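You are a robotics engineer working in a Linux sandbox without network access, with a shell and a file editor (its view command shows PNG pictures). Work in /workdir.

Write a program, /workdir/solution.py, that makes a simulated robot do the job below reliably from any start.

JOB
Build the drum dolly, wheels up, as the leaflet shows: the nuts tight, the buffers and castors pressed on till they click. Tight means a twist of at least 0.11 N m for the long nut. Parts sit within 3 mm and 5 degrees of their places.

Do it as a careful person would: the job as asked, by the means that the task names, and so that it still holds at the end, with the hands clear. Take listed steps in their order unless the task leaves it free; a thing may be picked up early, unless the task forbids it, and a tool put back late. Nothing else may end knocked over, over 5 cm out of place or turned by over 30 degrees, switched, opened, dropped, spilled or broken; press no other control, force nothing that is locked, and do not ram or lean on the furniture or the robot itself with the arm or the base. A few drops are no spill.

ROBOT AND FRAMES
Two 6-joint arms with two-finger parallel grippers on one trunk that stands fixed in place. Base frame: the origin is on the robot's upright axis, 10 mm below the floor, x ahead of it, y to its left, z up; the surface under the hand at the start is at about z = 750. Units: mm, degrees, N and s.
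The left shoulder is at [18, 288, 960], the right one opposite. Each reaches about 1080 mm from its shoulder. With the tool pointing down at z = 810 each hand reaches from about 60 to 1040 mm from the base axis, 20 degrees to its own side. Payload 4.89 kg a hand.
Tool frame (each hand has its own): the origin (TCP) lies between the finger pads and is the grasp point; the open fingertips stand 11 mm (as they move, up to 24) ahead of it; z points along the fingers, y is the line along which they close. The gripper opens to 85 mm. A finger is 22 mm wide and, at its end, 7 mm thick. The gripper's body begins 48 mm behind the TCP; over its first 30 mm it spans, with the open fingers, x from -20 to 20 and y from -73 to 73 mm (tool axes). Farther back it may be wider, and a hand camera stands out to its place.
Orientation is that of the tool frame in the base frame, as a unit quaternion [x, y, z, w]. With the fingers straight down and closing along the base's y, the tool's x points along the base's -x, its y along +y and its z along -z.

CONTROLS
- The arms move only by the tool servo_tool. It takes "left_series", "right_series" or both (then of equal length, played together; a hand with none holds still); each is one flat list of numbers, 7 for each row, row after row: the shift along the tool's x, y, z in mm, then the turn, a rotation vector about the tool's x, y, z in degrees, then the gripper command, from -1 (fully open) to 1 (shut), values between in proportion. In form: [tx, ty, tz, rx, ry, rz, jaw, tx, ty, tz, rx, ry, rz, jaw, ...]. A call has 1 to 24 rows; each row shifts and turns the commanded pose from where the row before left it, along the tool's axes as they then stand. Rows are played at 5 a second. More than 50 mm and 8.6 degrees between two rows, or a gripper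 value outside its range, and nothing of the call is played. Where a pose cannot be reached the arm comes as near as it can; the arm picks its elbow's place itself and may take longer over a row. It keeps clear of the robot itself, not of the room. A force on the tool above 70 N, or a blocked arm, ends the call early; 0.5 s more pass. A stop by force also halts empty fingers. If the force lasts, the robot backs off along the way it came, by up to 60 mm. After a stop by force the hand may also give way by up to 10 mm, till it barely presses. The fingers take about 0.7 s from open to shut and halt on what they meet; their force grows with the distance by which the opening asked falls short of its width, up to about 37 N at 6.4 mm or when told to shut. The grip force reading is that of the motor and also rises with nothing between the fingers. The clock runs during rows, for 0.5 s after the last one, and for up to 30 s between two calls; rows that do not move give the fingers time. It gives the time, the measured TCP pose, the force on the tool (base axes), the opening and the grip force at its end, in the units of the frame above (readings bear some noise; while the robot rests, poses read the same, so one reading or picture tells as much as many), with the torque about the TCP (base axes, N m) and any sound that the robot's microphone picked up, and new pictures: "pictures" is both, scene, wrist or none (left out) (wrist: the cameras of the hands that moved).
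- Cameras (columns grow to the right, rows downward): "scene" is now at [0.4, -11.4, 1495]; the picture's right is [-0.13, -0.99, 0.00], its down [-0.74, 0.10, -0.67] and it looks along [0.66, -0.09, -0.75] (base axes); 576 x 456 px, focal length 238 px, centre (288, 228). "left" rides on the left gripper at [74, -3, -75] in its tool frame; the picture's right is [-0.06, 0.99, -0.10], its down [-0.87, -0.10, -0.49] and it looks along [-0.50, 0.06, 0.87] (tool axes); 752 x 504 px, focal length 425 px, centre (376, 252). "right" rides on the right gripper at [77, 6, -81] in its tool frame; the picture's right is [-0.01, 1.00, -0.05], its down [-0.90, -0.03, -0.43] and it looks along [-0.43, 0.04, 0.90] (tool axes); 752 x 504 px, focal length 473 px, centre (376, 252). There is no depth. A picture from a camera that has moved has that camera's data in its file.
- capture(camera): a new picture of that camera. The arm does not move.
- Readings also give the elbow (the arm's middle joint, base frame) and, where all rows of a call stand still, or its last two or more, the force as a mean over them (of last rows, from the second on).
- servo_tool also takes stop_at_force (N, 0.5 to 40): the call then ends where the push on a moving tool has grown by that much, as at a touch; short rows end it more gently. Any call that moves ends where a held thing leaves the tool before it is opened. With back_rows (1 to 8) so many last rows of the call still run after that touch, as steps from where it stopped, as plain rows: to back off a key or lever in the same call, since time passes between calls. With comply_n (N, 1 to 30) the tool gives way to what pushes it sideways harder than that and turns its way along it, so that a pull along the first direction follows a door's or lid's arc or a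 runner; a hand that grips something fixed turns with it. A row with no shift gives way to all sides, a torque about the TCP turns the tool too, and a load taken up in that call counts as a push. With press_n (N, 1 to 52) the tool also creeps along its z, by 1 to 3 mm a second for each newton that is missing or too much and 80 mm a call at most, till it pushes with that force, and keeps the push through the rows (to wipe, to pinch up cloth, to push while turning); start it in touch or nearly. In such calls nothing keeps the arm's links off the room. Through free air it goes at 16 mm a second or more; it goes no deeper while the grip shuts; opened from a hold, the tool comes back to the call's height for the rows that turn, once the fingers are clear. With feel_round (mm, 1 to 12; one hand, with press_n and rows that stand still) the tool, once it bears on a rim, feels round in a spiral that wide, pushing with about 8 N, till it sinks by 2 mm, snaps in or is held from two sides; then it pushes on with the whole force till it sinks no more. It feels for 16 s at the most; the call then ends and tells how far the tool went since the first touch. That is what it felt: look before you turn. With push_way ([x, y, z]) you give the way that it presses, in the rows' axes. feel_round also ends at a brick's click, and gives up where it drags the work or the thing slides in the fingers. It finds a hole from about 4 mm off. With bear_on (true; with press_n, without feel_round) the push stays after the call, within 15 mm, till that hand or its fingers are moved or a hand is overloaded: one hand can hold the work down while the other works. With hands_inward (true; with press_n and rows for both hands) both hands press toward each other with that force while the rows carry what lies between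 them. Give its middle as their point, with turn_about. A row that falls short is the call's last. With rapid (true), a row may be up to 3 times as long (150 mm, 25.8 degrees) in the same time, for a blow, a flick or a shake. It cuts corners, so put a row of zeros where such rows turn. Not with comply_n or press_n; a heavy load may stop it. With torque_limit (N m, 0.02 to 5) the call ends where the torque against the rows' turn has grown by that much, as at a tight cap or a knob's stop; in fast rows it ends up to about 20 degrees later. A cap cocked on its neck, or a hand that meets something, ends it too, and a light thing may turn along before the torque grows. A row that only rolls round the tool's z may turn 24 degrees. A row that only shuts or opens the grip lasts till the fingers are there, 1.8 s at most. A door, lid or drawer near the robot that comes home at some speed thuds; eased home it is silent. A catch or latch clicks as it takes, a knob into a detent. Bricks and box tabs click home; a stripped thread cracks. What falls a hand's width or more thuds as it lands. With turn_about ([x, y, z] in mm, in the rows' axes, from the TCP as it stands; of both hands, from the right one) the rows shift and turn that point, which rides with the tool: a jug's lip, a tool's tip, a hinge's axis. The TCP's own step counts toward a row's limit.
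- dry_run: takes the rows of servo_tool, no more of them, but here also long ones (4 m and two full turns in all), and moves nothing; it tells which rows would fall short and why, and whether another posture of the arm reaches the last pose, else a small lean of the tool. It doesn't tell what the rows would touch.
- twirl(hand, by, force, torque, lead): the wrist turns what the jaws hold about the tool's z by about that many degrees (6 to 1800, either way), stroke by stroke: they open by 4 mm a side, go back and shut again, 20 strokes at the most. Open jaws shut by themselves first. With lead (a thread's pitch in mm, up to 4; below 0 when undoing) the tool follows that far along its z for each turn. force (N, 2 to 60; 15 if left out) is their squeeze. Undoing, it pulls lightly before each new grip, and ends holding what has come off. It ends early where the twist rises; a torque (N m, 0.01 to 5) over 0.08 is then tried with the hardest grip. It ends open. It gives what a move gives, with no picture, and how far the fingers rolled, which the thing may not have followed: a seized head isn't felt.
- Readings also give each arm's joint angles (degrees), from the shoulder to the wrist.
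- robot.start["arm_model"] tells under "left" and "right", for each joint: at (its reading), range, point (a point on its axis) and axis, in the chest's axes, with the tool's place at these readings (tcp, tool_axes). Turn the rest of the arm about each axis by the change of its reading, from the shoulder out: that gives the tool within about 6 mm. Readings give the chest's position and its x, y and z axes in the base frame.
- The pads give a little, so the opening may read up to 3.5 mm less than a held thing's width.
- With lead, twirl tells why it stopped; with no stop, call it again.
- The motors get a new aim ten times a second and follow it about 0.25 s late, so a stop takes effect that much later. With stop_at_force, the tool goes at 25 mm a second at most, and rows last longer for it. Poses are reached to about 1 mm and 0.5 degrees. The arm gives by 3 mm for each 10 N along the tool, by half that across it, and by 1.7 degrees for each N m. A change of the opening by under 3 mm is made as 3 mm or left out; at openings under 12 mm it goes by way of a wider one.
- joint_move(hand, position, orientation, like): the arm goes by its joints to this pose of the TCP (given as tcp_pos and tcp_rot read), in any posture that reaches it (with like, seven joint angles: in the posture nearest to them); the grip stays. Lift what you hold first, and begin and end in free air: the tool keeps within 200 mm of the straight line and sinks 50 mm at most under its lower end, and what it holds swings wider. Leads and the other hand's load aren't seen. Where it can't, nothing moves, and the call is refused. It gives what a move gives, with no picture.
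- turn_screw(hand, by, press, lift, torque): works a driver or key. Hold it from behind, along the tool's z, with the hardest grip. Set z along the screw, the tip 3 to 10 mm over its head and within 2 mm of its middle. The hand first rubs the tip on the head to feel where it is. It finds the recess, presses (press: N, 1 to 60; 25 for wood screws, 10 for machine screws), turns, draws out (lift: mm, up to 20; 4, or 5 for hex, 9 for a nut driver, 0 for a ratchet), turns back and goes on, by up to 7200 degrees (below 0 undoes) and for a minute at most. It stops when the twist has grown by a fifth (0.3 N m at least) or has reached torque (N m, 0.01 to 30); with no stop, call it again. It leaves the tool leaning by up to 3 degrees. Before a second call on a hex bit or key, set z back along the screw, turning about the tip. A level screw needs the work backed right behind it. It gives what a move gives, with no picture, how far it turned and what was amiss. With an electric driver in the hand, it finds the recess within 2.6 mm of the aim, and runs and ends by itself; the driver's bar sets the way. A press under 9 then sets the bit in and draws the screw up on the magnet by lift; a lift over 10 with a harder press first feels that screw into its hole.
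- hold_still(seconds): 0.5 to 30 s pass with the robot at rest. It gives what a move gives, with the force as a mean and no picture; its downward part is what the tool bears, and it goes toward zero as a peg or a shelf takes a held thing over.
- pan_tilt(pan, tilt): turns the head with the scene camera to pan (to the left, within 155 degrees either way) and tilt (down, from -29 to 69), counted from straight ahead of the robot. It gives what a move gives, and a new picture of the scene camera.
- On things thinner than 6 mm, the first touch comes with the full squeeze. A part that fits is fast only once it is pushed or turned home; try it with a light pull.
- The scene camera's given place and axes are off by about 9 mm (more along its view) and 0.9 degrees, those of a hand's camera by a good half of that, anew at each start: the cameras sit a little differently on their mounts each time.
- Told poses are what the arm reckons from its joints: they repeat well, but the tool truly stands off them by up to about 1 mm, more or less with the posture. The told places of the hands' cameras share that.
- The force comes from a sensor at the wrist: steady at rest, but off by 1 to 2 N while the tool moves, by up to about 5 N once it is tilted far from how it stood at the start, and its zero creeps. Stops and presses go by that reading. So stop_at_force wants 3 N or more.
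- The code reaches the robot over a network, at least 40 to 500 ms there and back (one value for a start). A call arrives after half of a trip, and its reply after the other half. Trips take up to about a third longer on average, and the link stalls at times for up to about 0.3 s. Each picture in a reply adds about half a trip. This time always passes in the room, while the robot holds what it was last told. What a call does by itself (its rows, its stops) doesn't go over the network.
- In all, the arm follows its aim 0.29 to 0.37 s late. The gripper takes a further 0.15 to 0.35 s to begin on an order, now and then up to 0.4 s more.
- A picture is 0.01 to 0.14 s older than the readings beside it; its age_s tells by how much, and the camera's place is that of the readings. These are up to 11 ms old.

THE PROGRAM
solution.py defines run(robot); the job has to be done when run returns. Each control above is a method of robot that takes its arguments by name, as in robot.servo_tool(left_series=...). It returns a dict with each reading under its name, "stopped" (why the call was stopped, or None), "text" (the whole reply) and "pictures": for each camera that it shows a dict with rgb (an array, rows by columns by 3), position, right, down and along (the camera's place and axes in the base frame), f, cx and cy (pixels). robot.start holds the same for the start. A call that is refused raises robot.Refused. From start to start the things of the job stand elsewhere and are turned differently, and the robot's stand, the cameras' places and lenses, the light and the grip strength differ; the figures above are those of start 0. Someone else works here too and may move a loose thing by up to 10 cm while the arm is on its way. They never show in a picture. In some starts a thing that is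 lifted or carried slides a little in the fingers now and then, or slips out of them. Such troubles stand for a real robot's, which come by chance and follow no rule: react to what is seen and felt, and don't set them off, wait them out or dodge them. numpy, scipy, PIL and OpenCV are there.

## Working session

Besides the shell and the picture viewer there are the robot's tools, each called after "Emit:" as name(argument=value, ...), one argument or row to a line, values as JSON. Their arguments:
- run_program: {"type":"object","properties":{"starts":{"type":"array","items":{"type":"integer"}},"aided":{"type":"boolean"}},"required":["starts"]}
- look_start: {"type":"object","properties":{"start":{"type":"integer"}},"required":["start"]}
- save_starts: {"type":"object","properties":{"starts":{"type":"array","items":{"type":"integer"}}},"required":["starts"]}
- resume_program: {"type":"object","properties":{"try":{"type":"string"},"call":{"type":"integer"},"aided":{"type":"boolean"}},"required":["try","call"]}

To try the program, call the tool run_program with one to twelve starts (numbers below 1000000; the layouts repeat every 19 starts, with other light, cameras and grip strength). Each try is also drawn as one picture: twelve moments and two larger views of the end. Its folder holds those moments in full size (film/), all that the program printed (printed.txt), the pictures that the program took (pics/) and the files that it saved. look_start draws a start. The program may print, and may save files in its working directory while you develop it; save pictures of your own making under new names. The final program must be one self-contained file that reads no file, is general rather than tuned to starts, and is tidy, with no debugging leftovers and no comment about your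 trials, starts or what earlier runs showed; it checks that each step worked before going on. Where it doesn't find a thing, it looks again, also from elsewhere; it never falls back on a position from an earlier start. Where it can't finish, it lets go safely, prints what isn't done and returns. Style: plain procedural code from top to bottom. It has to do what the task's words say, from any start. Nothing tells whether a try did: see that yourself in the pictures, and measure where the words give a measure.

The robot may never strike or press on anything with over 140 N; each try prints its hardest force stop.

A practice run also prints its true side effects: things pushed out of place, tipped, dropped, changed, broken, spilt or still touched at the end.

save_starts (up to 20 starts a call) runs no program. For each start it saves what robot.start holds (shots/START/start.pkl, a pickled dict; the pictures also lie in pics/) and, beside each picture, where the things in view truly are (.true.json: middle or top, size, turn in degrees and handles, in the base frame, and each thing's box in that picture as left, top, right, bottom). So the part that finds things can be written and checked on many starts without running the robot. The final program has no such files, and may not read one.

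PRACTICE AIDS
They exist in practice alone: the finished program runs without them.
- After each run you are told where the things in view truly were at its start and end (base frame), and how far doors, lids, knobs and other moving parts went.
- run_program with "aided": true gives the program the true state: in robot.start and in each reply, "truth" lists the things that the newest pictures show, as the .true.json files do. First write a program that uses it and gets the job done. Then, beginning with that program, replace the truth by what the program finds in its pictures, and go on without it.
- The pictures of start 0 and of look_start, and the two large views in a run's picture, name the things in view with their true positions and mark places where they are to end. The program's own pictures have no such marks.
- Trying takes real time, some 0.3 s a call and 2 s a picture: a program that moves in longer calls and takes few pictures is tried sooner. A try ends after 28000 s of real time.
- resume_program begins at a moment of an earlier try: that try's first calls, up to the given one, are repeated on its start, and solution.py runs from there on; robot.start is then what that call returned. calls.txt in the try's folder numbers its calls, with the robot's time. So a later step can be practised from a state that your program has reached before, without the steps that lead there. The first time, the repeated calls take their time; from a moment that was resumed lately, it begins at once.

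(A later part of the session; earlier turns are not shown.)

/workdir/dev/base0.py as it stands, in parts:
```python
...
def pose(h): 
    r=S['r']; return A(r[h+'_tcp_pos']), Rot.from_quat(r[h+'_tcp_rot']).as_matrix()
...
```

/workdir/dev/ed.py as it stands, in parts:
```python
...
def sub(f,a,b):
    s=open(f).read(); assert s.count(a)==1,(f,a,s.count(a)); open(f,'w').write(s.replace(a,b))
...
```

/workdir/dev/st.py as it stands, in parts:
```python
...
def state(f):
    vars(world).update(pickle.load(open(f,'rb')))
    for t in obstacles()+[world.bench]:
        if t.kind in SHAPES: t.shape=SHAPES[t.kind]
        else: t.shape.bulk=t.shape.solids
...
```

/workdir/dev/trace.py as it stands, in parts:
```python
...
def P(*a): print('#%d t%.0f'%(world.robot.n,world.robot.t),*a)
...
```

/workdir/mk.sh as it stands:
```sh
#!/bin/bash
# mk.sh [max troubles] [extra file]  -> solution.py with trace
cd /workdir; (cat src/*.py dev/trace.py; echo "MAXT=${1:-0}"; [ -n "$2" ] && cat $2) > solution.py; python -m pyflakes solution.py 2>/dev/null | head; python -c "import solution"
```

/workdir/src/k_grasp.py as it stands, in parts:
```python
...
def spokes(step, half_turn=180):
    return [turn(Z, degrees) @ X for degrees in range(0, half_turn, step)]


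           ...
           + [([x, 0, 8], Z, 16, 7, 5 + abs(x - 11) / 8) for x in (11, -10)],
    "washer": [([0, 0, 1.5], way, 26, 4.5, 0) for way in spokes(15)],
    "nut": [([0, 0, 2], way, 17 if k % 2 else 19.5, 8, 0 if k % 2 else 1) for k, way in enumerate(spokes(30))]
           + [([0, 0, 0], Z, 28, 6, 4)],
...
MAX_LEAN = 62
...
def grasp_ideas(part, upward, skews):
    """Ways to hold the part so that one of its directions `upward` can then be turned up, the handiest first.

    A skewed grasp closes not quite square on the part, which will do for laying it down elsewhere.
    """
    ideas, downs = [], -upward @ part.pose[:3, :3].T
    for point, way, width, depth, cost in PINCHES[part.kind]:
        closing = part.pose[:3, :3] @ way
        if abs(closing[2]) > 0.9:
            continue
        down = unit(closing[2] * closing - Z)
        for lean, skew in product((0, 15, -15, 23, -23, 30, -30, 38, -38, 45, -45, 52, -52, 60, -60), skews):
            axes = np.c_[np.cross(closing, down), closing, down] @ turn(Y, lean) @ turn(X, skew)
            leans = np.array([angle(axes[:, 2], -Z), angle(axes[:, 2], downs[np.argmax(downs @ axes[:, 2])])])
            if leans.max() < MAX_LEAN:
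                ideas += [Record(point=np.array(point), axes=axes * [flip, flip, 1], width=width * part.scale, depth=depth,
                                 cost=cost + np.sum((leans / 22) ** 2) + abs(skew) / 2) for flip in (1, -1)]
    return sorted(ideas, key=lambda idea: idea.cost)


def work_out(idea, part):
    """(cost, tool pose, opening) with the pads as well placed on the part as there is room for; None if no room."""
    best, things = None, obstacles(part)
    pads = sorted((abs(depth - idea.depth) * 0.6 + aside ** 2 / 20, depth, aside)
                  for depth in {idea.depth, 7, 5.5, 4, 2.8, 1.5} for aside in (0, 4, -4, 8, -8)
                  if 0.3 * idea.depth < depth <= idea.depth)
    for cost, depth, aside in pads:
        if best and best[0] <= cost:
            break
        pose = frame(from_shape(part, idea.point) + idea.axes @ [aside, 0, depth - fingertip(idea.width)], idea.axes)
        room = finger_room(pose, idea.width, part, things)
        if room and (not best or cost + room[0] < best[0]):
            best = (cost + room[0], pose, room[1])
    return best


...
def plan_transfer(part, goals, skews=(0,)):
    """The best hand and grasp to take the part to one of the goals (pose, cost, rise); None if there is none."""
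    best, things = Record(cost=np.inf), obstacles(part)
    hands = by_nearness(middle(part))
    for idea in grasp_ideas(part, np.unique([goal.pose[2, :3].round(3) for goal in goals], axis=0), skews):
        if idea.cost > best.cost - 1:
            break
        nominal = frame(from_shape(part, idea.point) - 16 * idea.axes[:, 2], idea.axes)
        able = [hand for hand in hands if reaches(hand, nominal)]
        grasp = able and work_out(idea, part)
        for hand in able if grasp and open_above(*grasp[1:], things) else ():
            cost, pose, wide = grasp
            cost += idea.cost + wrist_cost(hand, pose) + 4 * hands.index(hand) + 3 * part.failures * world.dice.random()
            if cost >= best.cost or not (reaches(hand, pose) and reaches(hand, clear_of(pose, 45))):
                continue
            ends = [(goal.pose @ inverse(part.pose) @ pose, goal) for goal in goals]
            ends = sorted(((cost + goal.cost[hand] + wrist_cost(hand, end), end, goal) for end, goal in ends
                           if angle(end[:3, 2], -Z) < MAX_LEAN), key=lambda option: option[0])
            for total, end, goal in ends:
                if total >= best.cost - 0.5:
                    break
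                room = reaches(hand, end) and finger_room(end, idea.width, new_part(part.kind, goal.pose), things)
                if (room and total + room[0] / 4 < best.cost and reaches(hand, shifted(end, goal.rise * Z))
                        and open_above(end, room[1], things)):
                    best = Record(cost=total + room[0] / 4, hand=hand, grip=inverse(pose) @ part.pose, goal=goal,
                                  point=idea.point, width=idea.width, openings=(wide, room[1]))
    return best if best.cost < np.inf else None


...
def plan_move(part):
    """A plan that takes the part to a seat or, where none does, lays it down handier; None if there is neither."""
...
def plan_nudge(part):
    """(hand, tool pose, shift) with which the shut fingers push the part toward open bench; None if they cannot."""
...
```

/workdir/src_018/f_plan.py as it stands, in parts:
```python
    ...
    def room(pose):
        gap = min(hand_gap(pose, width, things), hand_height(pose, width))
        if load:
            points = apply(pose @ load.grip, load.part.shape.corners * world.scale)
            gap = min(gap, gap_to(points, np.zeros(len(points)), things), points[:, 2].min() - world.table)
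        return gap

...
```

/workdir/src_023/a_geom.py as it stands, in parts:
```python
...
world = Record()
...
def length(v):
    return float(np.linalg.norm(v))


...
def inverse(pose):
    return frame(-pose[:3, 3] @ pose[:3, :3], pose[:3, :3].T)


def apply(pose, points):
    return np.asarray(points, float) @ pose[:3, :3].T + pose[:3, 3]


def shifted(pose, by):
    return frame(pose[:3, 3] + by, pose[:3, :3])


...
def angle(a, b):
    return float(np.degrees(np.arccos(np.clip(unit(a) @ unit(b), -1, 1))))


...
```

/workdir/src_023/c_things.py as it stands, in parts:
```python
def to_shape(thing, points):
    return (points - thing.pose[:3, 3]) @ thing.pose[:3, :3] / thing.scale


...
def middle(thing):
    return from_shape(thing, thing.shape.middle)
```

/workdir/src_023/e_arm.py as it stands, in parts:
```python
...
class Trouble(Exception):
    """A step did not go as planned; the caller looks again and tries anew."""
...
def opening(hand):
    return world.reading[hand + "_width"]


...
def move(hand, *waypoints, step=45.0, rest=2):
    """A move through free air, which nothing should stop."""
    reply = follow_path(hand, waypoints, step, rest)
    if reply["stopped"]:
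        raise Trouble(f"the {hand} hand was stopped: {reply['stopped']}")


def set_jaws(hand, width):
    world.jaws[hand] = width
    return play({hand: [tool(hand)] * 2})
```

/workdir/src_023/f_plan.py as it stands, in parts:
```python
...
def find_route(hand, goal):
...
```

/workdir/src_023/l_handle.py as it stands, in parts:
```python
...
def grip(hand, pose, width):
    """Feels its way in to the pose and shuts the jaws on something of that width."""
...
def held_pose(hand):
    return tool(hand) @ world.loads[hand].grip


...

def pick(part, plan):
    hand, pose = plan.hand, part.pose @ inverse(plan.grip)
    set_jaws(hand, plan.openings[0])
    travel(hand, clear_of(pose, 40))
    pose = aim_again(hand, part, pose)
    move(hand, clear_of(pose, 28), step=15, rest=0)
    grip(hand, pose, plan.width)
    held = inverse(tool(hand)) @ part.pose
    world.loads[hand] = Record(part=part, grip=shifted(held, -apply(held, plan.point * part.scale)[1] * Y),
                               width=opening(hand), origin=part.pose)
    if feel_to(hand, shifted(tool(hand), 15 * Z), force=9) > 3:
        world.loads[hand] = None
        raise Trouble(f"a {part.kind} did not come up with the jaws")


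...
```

```bash
cd /workdir && cat src/e_arm.py src/f_plan.py
```

```text
# ---------------------------------------------------------------- the arms

class Trouble(Exception):
    """A step did not go as planned; the caller looks again and tries anew."""


def call(control, **arguments):
    try:
        reply = getattr(world.robot, control)(**arguments)
    except world.robot.Refused as refusal:
        raise Trouble(f"{control} was refused: {refusal}") from None
    if "left_tcp_pos" in reply:
        world.reading = reply
    world.clicks += any(sound in str(reply.get("heard")) for sound in ("snap", "click"))
    return reply


def tool(hand):
    reading = world.reading
    return frame(reading[hand + "_tcp_pos"], Rotation.from_quat(reading[hand + "_tcp_rot"]).as_matrix())


def opening(hand):
    return world.reading[hand + "_width"]


def joint_angles(hand):
    return np.array(world.reading[hand + "_joint angles"])


def fingertip(width):
    """How far the fingertips stand ahead of the TCP at this opening."""
    return min(24.0, np.sqrt(57.2 ** 2 - (min(width, 85) / 2 - 5) ** 2) - 32.2)


def read_arm(start, hand):
    model = start["arm_model"][hand]
    chest = frame(start["chest position"], np.array(start["chest axes"]).T)
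    axes = unit(np.array(model["axis"]) @ chest[:3, :3].T)
    return Record(at=np.array(model["at"]), limits=np.array(model["range"]), points=apply(chest, model["point"]),
                  axes=axes, tool=chest @ frame(model["tcp"], np.array(model["tool_axes"]).T))


def forward(arm, angles):
    """The tool's pose, and a point on and the direction of each joint's axis."""
    turns = Rotation.from_rotvec(arm.axes * (angles - arm.at)[:, None], degrees=True).as_matrix()
    axes, origin, points, directions = np.eye(3), np.zeros(3), [], []
    for point, axis, rotation in zip(arm.points, arm.axes, turns):
        points.append(origin + axes @ point)
        directions.append(axes @ axis)
        axes = axes @ rotation
        origin = points[-1] - axes @ point
    return frame(origin, axes) @ arm.tool, np.array(points), np.array(directions)


def joints_for(hand, pose, angles=None, care=0.5):
    """Joint angles, elbow up, that give this pose, with more room to spare for more `care`; None if there are none."""
    arm = world.arms[hand]
    follow = angles is not None
    angles = np.array(angles if follow else arm.at, float)
    for _ in range(40):
        now, points, directions = forward(arm, angles)
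        error = np.r_[pose[:3, 3] - now[:3, 3], 300 * np.radians(now[:3, :3] @ turn_between(now, pose))]
        if length(error) < 0.5:
            if not follow:
                angles[6] = wrap(angles[6])
            spare = np.array([5, 3, -1, 14, 5, 5, 6]) * care
            inside = np.all((angles > arm.limits[:, 0] + spare) & (angles < arm.limits[:, 1] - spare))
            return angles if inside and 20 < angles[5] < 160 else None
        jacobian = np.c_[np.cross(directions, now[:3, 3] - points), 300 * directions]
        step = np.degrees(jacobian @ np.linalg.solve(jacobian.T @ jacobian + 100 * np.eye(6), error))
        angles += step * min(1, 25 / np.abs(step).max())
        angles[3] = max(angles[3], 4)
    return None


def between(a, b, t):
    return frame(a[:3, 3] + t * (b[:3, 3] - a[:3, 3]), a[:3, :3] @ turn(turn_between(a, b), t))


def line(a, b, step=45.0, count=1):
    """Poses from a to b, without a, each one row of the servo from the last."""
    count = int(np.ceil(max(count, length(b[:3, 3] - a[:3, 3]) / step, length(turn_between(a, b)) / 8.2)))
    return [between(a, b, (k + 1) / count) for k in range(count)]


def play(paths, **options):
    """Moves each hand along its poses, one row each; the lists are equally long."""
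    rows = {}
    for hand, path in paths.items():
        jaw = float(np.clip(1 - world.jaws[hand] / 42.5, -1, 1))
        rows[hand] = [[*(inverse(a) @ b)[:3, 3].round(3), *turn_between(a, b).round(3), jaw]
                      for a, b in zip([tool(hand), *path], path)]
    for first in range(0, max(map(len, rows.values())), 24):
        reply = call("servo_tool", **options, **{hand + "_series": np.ravel(series[first:first + 24]).tolist()
                                                 for hand, series in rows.items()})
        if reply["stopped"]:
            break
    return reply


def follow_path(hand, waypoints, step=45.0, rest=2, **options):
    path = [tool(hand)]
    for pose in waypoints:
        path += line(path[-1], pose, step)
    return play({hand: path[1:] + path[-1:] * rest}, **options)


def move(hand, *waypoints, step=45.0, rest=2):
    """A move through free air, which nothing should stop."""
    reply = follow_path(hand, waypoints, step, rest)
    if reply["stopped"]:
        raise Trouble(f"the {hand} hand was stopped: {reply['stopped']}")


def set_jaws(hand, width):
    world.jaws[hand] = width
    return play({hand: [tool(hand)] * 2})


# ---------------------------------------------------------------- keeping clear

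ARM_RADIUS = 72.0


@lru_cache
def hand_balls(width):
    """Balls (x, y, z, radius) in the tool's frame that cover the hand at this opening."""
    tip, half = fingertip(width), width / 2
    finger = [(x, half + y, tip - back, 0) for back, thick in ((0, 7), (5, 10), (10, 13), (18, 14), (26, 14), (34, 14))
              for x in (-11, -5.5, 0, 5.5, 11) for y in (0, thick)]
    finger += [(x, half + 8, tip - 46, 9) for x in (-11, 0, 11)]
    finger += [(0, half + 23, tip - 50, 12), (0, half / 2 + 42, -52, 15), (0, 60, -74, 16), (0, 16, -68, 22)]
    body = [(0, 0, z, 42) for z in (-120, -150, -180, -210, -242, -272)]
    body += [(-40, 0, -103, 27), (82, 0, -98, 26), (55, 0, -115, 12)]
    return np.vstack([finger, np.array(finger) * [1, -1, 1, 1], body])


def gap_to(points, things, radii=0.0):
    """The smallest distance from the points, or balls round them, to the things; it errs low, and is 50 at most."""
    points = np.atleast_2d(points)
    gap, radii = 50.0, np.broadcast_to(radii, len(points))
    for thing in things:
        local = to_shape(thing, points)
        for body in [thing.shape, *thing.shape.bulk]:
            near = (np.linalg.norm(local - body.middle, axis=1) - body.radius) * thing.scale - radii < gap
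            if body is thing.shape:
                if not near.any():
                    break
            elif near.any():
                heights = (local[near] @ body.planes[:, :3].T + body.planes[:, 3]).max(1)
                gap = min(gap, np.min(heights * thing.scale - radii[near]))
    return gap


def obstacles(*but):
    return [thing for thing in (world.wall, world.leaflet, world.pan, *world.woodwork, *world.parts)
            if not any(thing is b for b in but)]


def hand_gap(pose, width, things):
    """The hand's distance from the things; its bulky parts get a margin."""
    balls = hand_balls(round(width))
    return gap_to(apply(pose, balls[:, :3]), things, balls[:, 3] * 1.15)


def hand_height(pose, width):
    balls = hand_balls(round(width))
    return np.min(balls[:, :3] @ pose[2, :3] - balls[:, 3] * 1.15) + pose[2, 3] - world.table


def arm_gap(hand, angles, things):
    joints = forward(world.arms[hand], angles)[1]
    points = np.array([joints[5], joints[4], *np.linspace(joints[4], joints[3], 6)[1:]])
    return min(gap_to(points, things, ARM_RADIUS), points[:, 2].min() - ARM_RADIUS - world.table)


def reaches(hand, pose, care=1):
    angles = joints_for(hand, pose, care=care)
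    return angles is not None and arm_gap(hand, angles, obstacles()) > 0


def load_points(hand, pose):
    load = world.loads[hand]
    return apply(pose @ load.grip, load.part.shape.edges[::3, :3] * world.scale)


def room_for(hand, pose, but=()):
    """How far the hand at this pose, and what it holds, are from the bench and the things on it."""
    load, width = world.loads[hand], max(opening(hand), world.jaws[hand])
    things = obstacles(load.part if load else None, *but)
    gap = min(hand_gap(pose, width, things), hand_height(pose, width))
    if load:
        points = load_points(hand, pose)
        gap = min(gap, gap_to(points, things), points[:, 2].min() - world.table)
    return gap


def crossing(hand, start, end, final, step, bow):
    """Poses between two spots, bowed toward the robot; the hand turns as it would while its joints go to `final`."""
    angles = joint_angles(hand)
    count = int(np.ceil(max((length(end - start) + bow) / step, np.abs(final - angles).max() / min(7, step / 4), 1)))
    return [frame(start + t * (end - start) - bow * np.sin(np.pi * t) * X,
                  forward(world.arms[hand], angles + t * (final - angles))[0][:3, :3])
            for t in np.arange(1, count) / count]


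def high_route(hand, goal, final, height, drawn_in):
    """Up, across at this height over the bench and down, the upper corners drawn toward the shoulder."""
    corners = []
    for pose in (tool(hand), goal):
        outward = (pose[:3, 3] - world.arms[hand].points[0]) * [1, 1, 0]
        back = np.clip(length(outward) - 600, 0, drawn_in)
        corners.append(shifted(pose, max(0, world.table + height - pose[2, 3]) * Z - back * unit(outward)))
    return [corners[0], *crossing(hand, corners[0][:3, 3], corners[1][:3, 3], final, 44, drawn_in / 3), corners[1], goal]


def round_leaflet(spot):
    """Spots that lead from one beside the leaflet to the bench in front of it, beginning with that one."""
    x, y, z = to_shape(world.leaflet, spot)
    if x < 0 or abs(y) < 180:
        return [spot]
    y = np.sign(y) * max(abs(y), 270)
    return [spot, *from_shape(world.leaflet, [[x, y, z], [-30, y, z]])]


def low_route(hand, goal, final, bow):
    """For a load: round the leaflet, in from the bench's edge and slowly across, no higher than things demand."""
    start, corners = tool(hand), world.bench.shape.corners[:, :2]
    outward, inward = round_leaflet(start[:3, 3]), round_leaflet(goal[:3, 3])[::-1]
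    local = to_shape(world.bench, outward[-1])
    local[:2] = np.clip(local[:2], corners.min(0) + 100, corners.max(0) - 100)
    poses, heights = [start], []
    for spot in [*outward[1:], from_shape(world.bench, local)]:
        poses += line(poses[-1], frame(spot, start[:3, :3]), 20)
    poses += crossing(hand, poses[-1][:3, 3], inward[0], final, 20, bow) + [frame(inward[0], goal[:3, :3])]
    for spot in inward[1:]:
        poses += line(poses[-1], frame(spot, goal[:3, :3]), 20)
    for pose in poses:
        pose = shifted(pose, (world.table + 30 - load_points(hand, pose)[:, 2].min()) * Z)
        while room_for(hand, pose, (world.leaflet, world.wall)) < 19 + bow / 10:
            pose = shifted(pose, 8 * Z)
        heights.append(pose[2, 3])
    heights[0], heights[-1] = max(heights[0], start[2, 3]), max(heights[-1], goal[2, 3])
    apart = abs(np.arange(len(poses)) - np.arange(len(poses))[:, None])
    heights = np.max(heights - 15 * np.maximum(apart - 1, 0), 1)
    poses = [shifted(pose, (height - pose[2, 3]) * Z) for pose, height in zip(poses, heights)]
    return [*line(start, poses[0], 15), *poses[1:], *line(poses[-1], goal, 15)]


def clear_path(hand, waypoints, snug=False):
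    """The way through the waypoints, row by row; None if the arm cannot follow it or comes too near to something.

    With `snug`, the hand may pass close by things straight over the way's two ends.
    """
    path = [tool(hand)]
    for pose in waypoints:
        if not np.allclose(pose, path[-1]):
            path += line(path[-1], pose)
    angles = joint_angles(hand)
    ends = [(pose[:2, 3], min(room_for(hand, pose) - 2, 0 if snug else 15)) for pose in (path[0], path[-1])]
    for before, pose in zip(path, path[1:]):
        angles = joints_for(hand, pose, angles)
        if angles is None or arm_gap(hand, angles, obstacles()) < -8:
            return None
        for probe in (between(before, pose, 0.5), pose):
            if room_for(hand, probe) < min(15, *(gap + 0.1 * length(probe[:2, 3] - at) for at, gap in ends)):
                return None
    return path[1:] or path


def find_route(hand, goal):
    final = joints_for(hand, goal)
    if final is None:
        return None
    path = None
    for bow in (0, 30, 70, 120) if world.loads[hand] else ():
        path = path or clear_path(hand, low_route(hand, goal, final, bow))
    path = path or clear_path(hand, high_route(hand, goal, final, 0, 0))
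    for snug, (height, drawn_in) in product((False, True), ((120, 0), (170, 0), (120, 60), (170, 120), (230, 200), (320, 300))):
        path = path or clear_path(hand, high_route(hand, goal, final, height, drawn_in), snug)
    return path


def rest_pose(hand):
    return frame((430, SIDE[hand] * 480, world.table + 260), pointing())


def go(hand, goal):
    path = find_route(hand, goal)
    if not path:
        raise Trouble(f"there is no clear way for the {hand} hand")
    for waypoints in (path, [goal]):
        move(hand, *waypoints)
        if length(tool(hand)[:3, 3] - goal[:3, 3]) < 5 and length(turn_between(tool(hand), goal)) < 2:
            return
    raise Trouble(f"the {hand} hand fell short of its goal")


def park(hand):
    if length(tool(hand)[:3, 3] - rest_pose(hand)[:3, 3]) > 30:
        go(hand, rest_pose(hand))


def travel(hand, goal):
    """Takes the hand to the goal by a clear way, once the other hand is out of it."""
    park(OTHER[hand])
    go(hand, goal)


def by_nearness(spot):
    """Both hands, the handier one for this spot first; the one that is already out has a head start."""
    return sorted(HANDS, key=lambda hand: length(spot - world.arms[hand].points[0])
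                  - 120 * (length(tool(hand)[:3, 3] - rest_pose(hand)[:3, 3]) > 30))
```

```bash
cd /workdir && sed -n 282,332p runs/023_start42/printed.txt | cut -c1-220 | grep -v "^     \|push\|Setback"; grep -n "washer" runs/023_start56/printed.txt | grep "inspect\|DROP\|DONE" | cut -c1-200;  grep -n "plan \|jaws shut" runs/023_start56/printed.txt | cut -c1-160 | sed -n 15,40p
```

```text
#1015 t2533    refit True 0.60 0.60 9 pan [650.7 -49.9 770.4] yaw -15.2 tilt 0.0 TRUE d=[-1.3  0.1  0.4] dz=[-0.4  0.3] yaw -105.0 tilt 0
#1044 t2609 stock {'leg': 0, 'washer': 0, 'nut': 0, 'buffer': 0, 'castor': 0} [('block', np.float64(0.88)), ('strip', np.float64(0.68))]
#1048 t2639    refit True 0.79 0.79 2 washer [621.7 -17.7 785.8] yaw 1.5 tilt 0.0 TRUE d=[-1.3  0.3 -0.2] dz=[0.3 0.3] yaw -68.0 tilt 0
#1048 t2639    refit True 0.65 0.65 2 pan [650.7 -49.6 770.4] yaw -15.0 tilt 0.0 TRUE d=[-1.3  0.4  0.4] dz=[-0.4  0.3] yaw -105.0 tilt 0
#1048 t2639 inspect washer [621.7 -17.7 785.8] yaw 1.5 tilt 0.0 TRUE d=[-1.3  0.3 -0.2] dz=[0.3 0.3] yaw -68.0 tilt 0
#1048 t2639 plan right seat None yaw None cost 23.1 lean 14 width 25.9 [39.9 39.9] point in tool [ 0.   0.  22.5]
#1051 t2675    refit True 0.85 0.85 1 washer [621.7 -17.4 785.8] yaw 1.5 tilt 0.0 TRUE d=[-1.3  0.6 -0.2] dz=[0.3 0.3] yaw -68.0 tilt 0
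#1054 t2681 !!! TROUBLE the jaws shut to 0 mm instead of 26 mm last fit 0.85 ['mount_one', 'advance', 'pick', 'grip']
#1088 t2727    refit True 0.60 0.60 10 pan [650.9 -49.8 770.4] yaw -15.2 tilt 0.0 TRUE d=[-1.1  0.2  0.4] dz=[-0.4  0.3] yaw -105.0 tilt 0
#1116 t2798 stock {'leg': 0, 'washer': 0, 'nut': 0, 'buffer': 0, 'castor': 0} [('block', np.float64(0.86)), ('strip', np.float64(0.68))]
#1120 t2820    refit True 0.83 0.83 2 washer [759.1 149.6 760.7] yaw -1.6 tilt 0.0 TRUE d=[ 0.1 -0.4  0.7] dz=[0.2 0.2] yaw -62.0 tilt 0
#1120 t2820    refit True 0.59 0.59 2 strip [718.7 233.  749.7] yaw 114.0 tilt 0.0 
#1120 t2820 inspect washer [759.1 149.6 760.7] yaw -1.6 tilt 0.0 TRUE d=[ 0.1 -0.4  0.7] dz=[0.2 0.2] yaw -62.0 tilt 0
#1120 t2820 plan left seat 2 yaw 120 cost 2.2 lean 0 width 25.9 [39.9 39.9] point in tool [ 0.   0.  19.5]
#1123 t2832    refit True 0.77 0.77 1 washer [759.  149.7 760.7] yaw -1.6 tilt 0.0 TRUE d=[ 0.  -0.3  0.7] dz=[0.2 0.2] yaw -62.0 tilt 0
#1126 t2838 grip [759.4 149.4 780.3] F[ 1.9 -1.5  0.9] w26.0 wanted [759.  149.7 780.2] 25.9
#1129 t2844 load w26.0 moved [0.  0.1 0. ] turn [ 0.  0. -0.] scores 0.70 0.70 0.70 by  washer [587.8 -84.5 831.3] yaw -30.5 tilt 0.2 TRUE d=[-0.2 -0.5  0.3] dz=[ 0.7 -0.2] yaw -91.0 tilt 0
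#1129 t2844    refit True 0.68 0.68 1 pan [651.7 -49.9 770.4] yaw -15.1 tilt 0.0 TRUE d=[-0.3  0.1  0.4] dz=[-0.4  0.3] yaw -105.0 tilt 0
#1132 t2849 settle [590.  -85.3 823.7] F[ 1.3 -1.3  0.9] w26.0 off [ 0.2  0.4 -0.2] [ 0.5 -0.3 -0.1]
#1139 t2862    refit True 0.57 0.57 2 pan [651.5 -50.1 770.4] yaw -15.2 tilt 0.0 TRUE d=[-0.5 -0.1  0.4] dz=[-0.4  0.3] yaw -105.0 tilt 0
#1139 t2862 seated 0.77 [ 0.5  0.2 -0.1] washer [589.8 -85.5 786.2] yaw -31.3 tilt 0.0 TRUE d=[-0.2 -0.5  0.2] dz=[0.7 0.6] yaw -91.0 tilt 0
#1139 t2862 === DONE washer 2 real 4578
A washer is on.
#1143 t2869    refit True 0.79 0.79 2 washer [631.5  -8.6 786.1] yaw 1.2 tilt 0.0 TRUE d=[-0.5 -0.6  0.1] dz=[0.6 0.6] yaw -66.0 tilt 0
#1143 t2869    refit True 0.59 0.59 2 pan [651.5 -49.9 770.4] yaw -15.1 tilt 0.0 TRUE d=[-0.5  0.1  0.4] dz=[-0.4  0.3] yaw -105.0 tilt 0
#1143 t2869 inspect washer [631.5  -8.6 786.1] yaw 1.2 tilt 0.0 TRUE d=[-0.5 -0.6  0.1] dz=[0.6 0.6] yaw -66.0 tilt 0
#1143 t2869 plan left seat None yaw None cost 25.2 lean 14 width 25.9 [39.9 39.9] point in tool [ 0.  -0.  22.5]
#1146 t2904    refit True 0.78 0.78 1 washer [631.5  -8.6 786.1] yaw 1.2 tilt 0.0 TRUE d=[-0.5 -0.6  0.1] dz=[0.6 0.6] yaw -66.0 tilt 0
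#1149 t2910 !!! TROUBLE the jaws shut to 0 mm instead of 26 mm last fit 0.78 ['mount_one', 'advance', 'pick', 'grip']
#1183 t2957    refit True 0.58 0.58 10 pan [650.4 -50.1 770.4] yaw -15.0 tilt 0.0 TRUE d=[-1.6 -0.1  0.4] dz=[-0.4  0.3] yaw -105.0 tilt 0
#1212 t3034 stock {'leg': 0, 'washer': 0, 'nut': 0, 'buffer': 0, 'castor': 0} [('block', np.float64(0.85)), ('strip', np.float64(0.72))]
#1216 t3061    refit True 0.75 0.75 2 washer [618.1 -15.7 786.1] yaw 0.8 tilt 0.0 TRUE d=[-0.9  0.3  0.1] dz=[0.6 0.6] yaw -71.0 tilt 0
#1216 t3061    refit True 0.61 0.61 2 pan [650.2 -49.7 770.4] yaw -14.9 tilt 0.0 TRUE d=[-1.8  0.3  0.4] dz=[-0.4  0.3] yaw -105.0 tilt 0
#1216 t3061 inspect washer [618.1 -15.7 786.1] yaw 0.8 tilt 0.0 TRUE d=[-0.9  0.3  0.1] dz=[0.6 0.6] yaw -71.0 tilt 0
#1216 t3061 plan right seat 1 yaw -150 cost 18.0 lean 15 width 25.9 [39.9 34.9] point in tool [-4.  -0.  22.5]
#1219 t3086    refit True 0.84 0.84 1 washer [617.9 -15.9 786.1] yaw 0.8 tilt 0.0 TRUE d=[-1.1  0.1  0.1] dz=[0.6 0.6] yaw -71.0 tilt 0
#1222 t3091 grip [610.  -20.8 808. ] F[-0.1 -0.1  3.5] w23.9 wanted [609.6 -20.9 806.8] 25.9
#1225 t3096 load w23.9 moved [-0.3  0.1 -1.1] turn [ 0. -0.  0.] scores 0.68 0.81 0.81 by  washer [614.6  12.3 832.7] yaw -29.9 tilt 0.5 TRUE d=[-2.4  0.3  0.7] dz=[1.1 0.3] yaw -108.0 tilt 2
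#1225 t3096    refit True 0.60 0.60 1 pan [649.9 -49.6 770.4] yaw -14.8 tilt 0.0 TRUE d=[-2.1  0.4  0.4] dz=[-0.4  0.3] yaw -105.0 tilt 0
#1228 t3101 settle [604.4  12.6 824.2] F[0.  0.  0.3] w23.9 off [-0.2  0.3 -0.8] [-0.2 -0.1  0. ]
#1235 t3115    refit True 0.61 0.61 2 pan [650.7 -49.6 770.4] yaw -15.0 tilt 0.0 TRUE d=[-1.3  0.4  0.4] dz=[-0.4  0.3] yaw -105.0 tilt 0
#1235 t3115 seated 0.75 [ 0.2  0.7 -0.2] washer [615.1  13.2 786.2] yaw -31.9 tilt 0.0 TRUE d=[-0.9  0.2  0.2] dz=[0.7 0.6] yaw -108.0 tilt 0
#1235 t3115 === DONE washer 1 real 5298
398:#1329 t3747 inspect washer [822.6 210.3 767.5] yaw -2.0 tilt 0.0 TRUE d=[-0.4  0.3  0.5] dz=[ 0.1 -0.1] yaw 78.0 tilt 0
408:#1346 t3800 === DONE washer 3 real 6257
412:#1350 t3807 inspect washer [815.7 261.  767.3] yaw -0.4 tilt 0.0 TRUE d=[-0.3  0.   0.3] dz=[-0.2 -0.3] yaw 86.0 tilt 0
416:#1358 t3829 DROP washer [774.1 157.9 788.4] r 216 h 40
424:#1426 t3982 inspect washer [820.1 316.6 767.8] yaw 0.6 tilt 0.0 TRUE d=[0.1 0.6 0.8] dz=[0.4 0.2] yaw 86.0 tilt 0
434:#1445 t4024 === DONE washer 0 real 6521
438:#1449 t4032 inspect washer [824.3 372.3 767.8] yaw 3.6 tilt 0.0 TRUE d=[0.3 0.3 0.8] dz=[0.4 0.3] yaw 86.0 tilt 0
448:#1468 t4076 === DONE washer 2 real 6590
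452:#1472 t4082 inspect washer [774.2 158.9 750.1] yaw 0.2 tilt 0.0 TRUE d=[ 0.2 -0.1  0.1] dz=[-0.3  0.6] yaw 83.0 tilt 0
463:#1544 t4244 inspect washer [768.6 181.6 750.4] yaw 1.6 tilt 0.0 TRUE d=[-0.4  0.6  0.4] dz=[-0.   0.8] yaw 82.0 tilt 0
473:#1614 t4389 inspect washer [769.3 181.3 750.5] yaw 1.4 tilt 0.0 TRUE d=[0.3 0.3 0.5] dz=[0.  0.9] yaw 82.0 tilt 0
483:#1631 t4421 === DONE washer 1 real 6966
130:#411 t1089 plan left seat None yaw None cost 10.8 lean 0 width 24.9 [38.9 38.9] point in tool [-0. -0. 18.]
136:#426 t1130 plan NONE
147:#501 t1317 plan left seat None yaw None cost 16.5 lean 0 width 24.9 [38.9 38.9] point in tool [-0.  0. 18.]
153:#517 t1379 plan left seat None yaw None cost 11.9 lean 15 width 24.9 [38.9 38.9] point in tool [-0.  0. 18.]
159:#533 t1430 plan left seat None yaw None cost 13.5 lean 23 width 24.9 [38.9 38.9] point in tool [-4. -0. 18.]
165:#548 t1482 plan right seat None yaw None cost 14.0 lean 0 width 24.9 [38.9 38.9] point in tool [-0.  0. 18.]
171:#565 t1546 plan left seat None yaw None cost 13.1 lean 15 width 24.9 [38.9 38.9] point in tool [ 0.  0. 18.]
177:#580 t1593 plan NONE
180:#584 t1622 plan NONE
191:#658 t1808 plan left seat None yaw None cost 11.6 lean 15 width 24.9 [38.9 38.9] point in tool [-0.  0. 18.]
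197:#673 t1851 plan right seat None yaw None cost 14.2 lean 0 width 24.9 [38.9 38.9] point in tool [-0. -0. 18.]
203:#690 t1911 plan left seat None yaw None cost 10.5 lean 0 width 24.9 [38.9 38.9] point in tool [ 0. -0. 18.]
209:#705 t1948 plan left seat None yaw None cost 12.1 lean 0 width 24.9 [38.9 38.9] point in tool [-0. -0. 18.]
215:#720 t1989 plan left seat None yaw None cost 13.9 lean 23 width 24.9 [38.9 38.9] point in tool [-4. -0. 18.]
221:#735 t2041 plan NONE
224:#739 t2078 plan NONE
235:#812 t2258 plan left seat None yaw None cost 13.7 lean 15 width 24.9 [38.9 38.9] point in tool [-0.  0. 18.]
241:#827 t2306 plan left seat None yaw None cost 13.8 lean 30 width 24.9 [38.9 38.9] point in tool [-0.  0. 18.]
247:#842 t2358 plan left seat None yaw None cost 16.1 lean 30 width 24.9 [38.9 38.9] point in tool [-0.  0. 18.]
253:#857 t2414 plan left seat None yaw None cost 12.5 lean 0 width 24.9 [38.9 38.9] point in tool [-0.  0. 18.]
259:#872 t2461 plan left seat None yaw None cost 12.1 lean 0 width 24.9 [38.9 38.9] point in tool [ 0.  0. 18.]
265:#887 t2504 plan NONE
268:#891 t2541 plan NONE
282:#966 t2744 plan left seat None yaw None cost 17.2 lean 23 width 24.9 [38.9 38.9] point in tool [-0.  0. 18.]
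288:#982 t2806 plan left seat None yaw None cost 11.0 lean 0 width 24.9 [38.9 38.9] point in tool [ 0. -0. 18.]
294:#998 t2861 plan left seat None yaw None cost 10.0 lean 0 width 24.9 [38.9 38.9] point in tool [-0. -0. 18.]
```

```bash
cd /workdir/dev && export OMP_NUM_THREADS=1 OPENBLAS_NUM_THREADS=1 && cat x_drop.py && python - <<'EOF'
from ed import *
k='/workdir/src/k_grasp.py'; l='/workdir/src/l_handle.py'
sub(k,'''    "washer": [([0, 0, 1.5], way, 26, 4.5, 0) for way in spokes(15)],
''','''    "washer": [([0, 0, 1.5], way, 26, depth, cost) for way in spokes(15) for depth, cost in ((4.5, 0), (0.6, 8))],
''')
sub(k,'''            if leans.max() < MAX_LEAN:
''','''            if leans.max() < MAX_LEAN and width / 2 * np.sin(np.radians(abs(skew))) < depth:
''')
sub(k,"{idea.depth, 7, 5.5, 4, 2.8, 1.5}","{idea.depth, 7, 5.5, 4, 2.8}")
sub(k,'''                                  point=idea.point, width=idea.width, openings=(wide, room[1]))''',
'''                                  point=idea.point, width=idea.width, depth=idea.depth, openings=(wide, room[1]))''')
sub(l,'''def pick(part, plan):
''','''def pick(part, plan):
    """Takes the part up; for the shallowest grasps, the fingertips press lightly on the top that it lies on."""
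''')
sub(l,'''    grip(hand, pose, plan.width)
''','''    grip(hand, shifted(pose, -2 * Z) if plan.depth < 1 else pose, plan.width)
''')
EOF
cat > wp.py <<'EOF'
from st import *
for f in sys.argv[1:]:
    state('../runs/'+f); world.dice=np.random.default_rng(0)
    ws=[p for p in world.parts if p.kind=='washer' and p.seat is None]
    print('==',f)
    for p in ws:
        p.moves=0;p.failures=0
        t0=time.time(); plan=plan_move(p)
        print('  ',middle(p),'h %.0f tilt %.0f'%(middle(p)[2]-world.table,angle(p.pose[:3,2],Z)),end=' ')
        if not plan: print('NONE','%.0fs'%(time.time()-t0), 'nudge',plan_nudge(p) is not None, to_shape(world.pan,middle(p))); continue
        a=angle((p.pose@inverse(plan.grip))[:3,2],-Z)
        print(plan.hand,'seat',plan.goal.seat,'cost %.1f lean %.0f'%(plan.cost,a),plan.depth,plan.openings,apply(plan.grip,plan.point*p.scale),'%.0fs'%(time.time()-t0))
EOF
python wp.py 023_start39/w0509_ins.pkl 023_start39/w0785_ins.pkl 023_start44/w0453_ins.pkl 023_start41/w0324_ins.pkl 023_start40/w0690_ins.pkl 023_start42/w1048_ins.pkl 023_start42/w1143_ins.pkl 023_start56/w1472_ins.pkl
```

```text
# rehearsal of recoveries: the jaws open part way along one carry of each kind
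_go=go; DR=Record(rng=None,count={},at={})
def go(hand,goal):
    load=world.loads[hand]
    if DR.rng is None:
        DR.rng=np.random.default_rng(int(abs(middle(world.pan)).sum()*10)); DR.at={k:DR.rng.integers(1,5) for k in ORDER}
    if load:
        k=load.part.kind; DR.count[k]=DR.count.get(k,0)+1
        path=DR.count[k]==DR.at[k] and find_route(hand,goal)
        if path:
            move(hand,*path[:max(2,int(len(path)*DR.rng.uniform(0.35,1.0)))],rest=0)
            P('DROP',k,held_pose(hand)[:3,3],'r %.0f h %.0f'%(length((held_pose(hand)[:3,3]-middle(world.pan))[:2]),held_pose(hand)[2,3]-world.table))
            set_jaws(hand,opening(hand)+10); set_jaws(hand,0)
            raise Trouble('rehearsed drop')
    _go(hand,goal)
== 023_start39/w0509_ins.pkl
   [704.87 302.29 758.26] h 19 tilt 0 left seat 0 cost 5.6 lean 0 4.5 (np.float64(39.968807403767805), np.float64(39.968807403767805)) [ 0.   0.  19.5] 14s
   [701.03 361.32 758.18] h 19 tilt 0 left seat 0 cost 1.1 lean 0 4.5 (np.float64(39.968807403767805), np.float64(39.968807403767805)) [ 0.   0.  19.5] 2s
   [618.07  51.33 768.3 ] h 29 tilt 0 right seat 0 cost 20.6 lean 0 0.6 (np.float64(39.968807403767805), np.float64(39.968807403767805)) [ 0.   0.  23.4] 20s
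== 023_start39/w0785_ins.pkl
   [617.91  51.55 768.64] h 30 tilt 0 right seat 1 cost 19.6 lean 0 0.6 (np.float64(39.968807403767805), np.float64(39.968807403767805)) [ 0.   0.  23.4] 18s
== 023_start44/w0453_ins.pkl
   [807.58 214.06 758.27] h 17 tilt 0 left seat 3 cost 4.6 lean 0 4.5 (np.float64(41.44447742056714), np.float64(41.44447742056714)) [-4.   0.  19.5] 9s
   [805.15 273.   758.17] h 17 tilt 0 left seat 3 cost 0.8 lean 0 4.5 (np.float64(41.44447742056714), np.float64(41.44447742056714)) [ 0.   0.  19.5] 1s
   [796.31 322.12 758.27] h 17 tilt 0 left seat 3 cost 5.9 lean 0 4.5 (np.float64(41.44447742056714), np.float64(41.44447742056714)) [-4.   0.  19.5] 11s
   [809.82  20.3  772.01] h 31 tilt 0 left seat 3 cost 20.3 lean 0 0.6 (np.float64(41.44447742056714), np.float64(41.44447742056714)) [ 0.   0.  23.4] 16s
== 023_start41/w0324_ins.pkl
   [745.39 127.16 759.23] h 19 tilt 0 left seat 2 cost 2.7 lean 0 4.5 (np.float64(39.35696623647756), np.float64(39.35696623647756)) [ 0.   0.  19.5] 6s
   [726.37 179.42 759.11] h 19 tilt 0 left seat 2 cost 2.0 lean 0 4.5 (np.float64(39.35696623647756), np.float64(39.35696623647756)) [ 0.   0.  19.5] 5s
   [645.12 -12.07 769.54] h 29 tilt 0 right seat 0 cost 21.8 lean 0 0.6 (np.float64(39.35696623647756), np.float64(39.35696623647756)) [-4.   0.  23.4] 18s
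== 023_start40/w0690_ins.pkl
   [713.29 340.97 760.72] h 19 tilt 0 left seat 0 cost 1.2 lean 0 4.5 (np.float64(40.78698519687377), np.float64(40.78698519687377)) [ 0.   0.  19.5] 2s
   [712.7  401.26 760.91] h 19 tilt 0 left seat 0 cost 1.3 lean 0 4.5 (np.float64(40.78698519687377), np.float64(40.78698519687377)) [ 0.   0.  19.5] 2s
   [708.16 460.02 760.88] h 19 tilt 0 left seat 0 cost 1.2 lean 0 4.5 (np.float64(40.78698519687377), np.float64(40.78698519687377)) [ 0.   0.  19.5] 2s
   [694.81  36.28 781.69] h 40 tilt 121 NONE 1s nudge False [ 55.96 -30.44  38.96]
== 023_start42/w1048_ins.pkl
   [758.97 149.5  760.33] h 20 tilt 0 left seat 2 cost 1.8 lean 0 4.5 (np.float64(39.87743648928175), np.float64(39.87743648928175)) [ 0.   0.  19.5] 1s
   [621.74 -17.69 785.83] h 45 tilt 0 right seat 1 cost 21.4 lean 0 0.6 (np.float64(39.87743648928175), np.float64(39.87743648928175)) [ 0.   0.  23.4] 20s
== 023_start42/w1143_ins.pkl
   [631.47  -8.57 786.11] h 46 tilt 0 left seat 1 cost 20.3 lean 0 0.6 (np.float64(39.87743648928175), np.float64(39.87743648928175)) [ 0.   0.  23.4] 27s
== 023_start56/w1472_ins.pkl
   [774.15 158.91 750.12] h 2 tilt 0 left seat 1 cost 10.3 lean 0 0.6 (np.float64(38.91033539526655), np.float64(38.91033539526655)) [ 0.   0.  23.4] 3s
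```

```bash
cd /workdir && cat > dev/x_drop2.py <<'EOF'

# rehearsal of recoveries: the jaws open part way along some carries; ends after the washers
_go=go; DR=Record(rng=None,count={},at={})
def go(hand,goal):
    load=world.loads[hand]
    if DR.rng is None:
        DR.rng=np.random.default_rng(int(abs(middle(world.pan)).sum()*10)); DR.at={'leg':[DR.rng.integers(2,5)],'washer':[1,3]}
    if load:
        k=load.part.kind; DR.count[k]=DR.count.get(k,0)+1
        path=DR.count[k] in DR.at[k] and find_route(hand,goal)
        if path:
            move(hand,*path[:max(2,int(len(path)*DR.rng.uniform(0.35,0.9)))],rest=0)
            P('DROP',k,held_pose(hand)[:3,3],'r %.0f h %.0f'%(length((held_pose(hand)[:3,3]-middle(world.pan))[:2]),held_pose(hand)[2,3]-world.table))
            set_jaws(hand,opening(hand)+10); set_jaws(hand,0)
            raise Trouble('rehearsed drop')
    _go(hand,goal)
_mo=mount_one
def mount_one(kind):
    if kind=='nut': raise Stop
    return _mo(kind)
EOF
./mk.sh 14 dev/x_drop2.py && cd dev && export OMP_NUM_THREADS=1 OPENBLAS_NUM_THREADS=1 && (timeout 560 python gp.py 0 1 2 3 4 5 > /tmp/gpa.txt & timeout 560 python gp.py 6 7 8 9 10 11 > /tmp/gpb.txt; wait; grep -h "==\|washer" /tmp/gpa.txt /tmp/gpb.txt; grep -c NONE /tmp/gpa.txt /tmp/gpb.txt)
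```

```text
== layout 0
   washer l3 1 L0(1s) | l0 1 L0(2s) | l2 1 L0(1s) | l1 2 L0(4s)
== layout 1
   washer l3 1 L0(1s) | l0 1 L0(2s) | l2 6 L0(14s) | l1 2 L0(2s)
== layout 2
   washer l3 1 L0(2s) | l0 1 L0(2s) | l2 2 L0(2s) | l1 2 L0(2s)
== layout 3
   washer l3 2 L0(2s) | l2 6 L0(13s) | l0 2 L0(6s) | l1 3 L0(6s)
== layout 4
   washer l3 4 L0(8s) | l0 3 L0(4s) | l2 3 L0(4s) | l1 3 L0(5s)
== layout 5
   washer l3 9 L0(16s) | l0 4 L0(8s) | l2 3 L0(8s) | l1 3 L0(5s)
== layout 6
   washer l3 1 L0(1s) | l0 5 L0(14s) | l2 1 L0(2s) | l1 6 L0(13s)
== layout 7
   washer l3 1 L0(1s) | l2 1 L0(2s) | l0 1 L0(1s) | l1 1 L0(2s)
== layout 8
   washer l3 10 L0(21s) | l0 2 L0(2s) | l2 1 L0(2s) | l1 4 L0(8s)
== layout 9
   washer l3 1 L0(2s) | l2 1 L0(2s) | l0 1 L0(2s) | l1 2 L0(2s)
== layout 10
   washer l3 4 L0(10s) | l0 2 L0(5s) | l2 2 L0(5s) | l1 3 L0(4s)
== layout 11
   washer l3 2 L0(7s) | l0 6 L0(13s) | l2 3 L0(6s) | l1 1 L0(2s)
/tmp/gpa.txt:0
/tmp/gpb.txt:0
```

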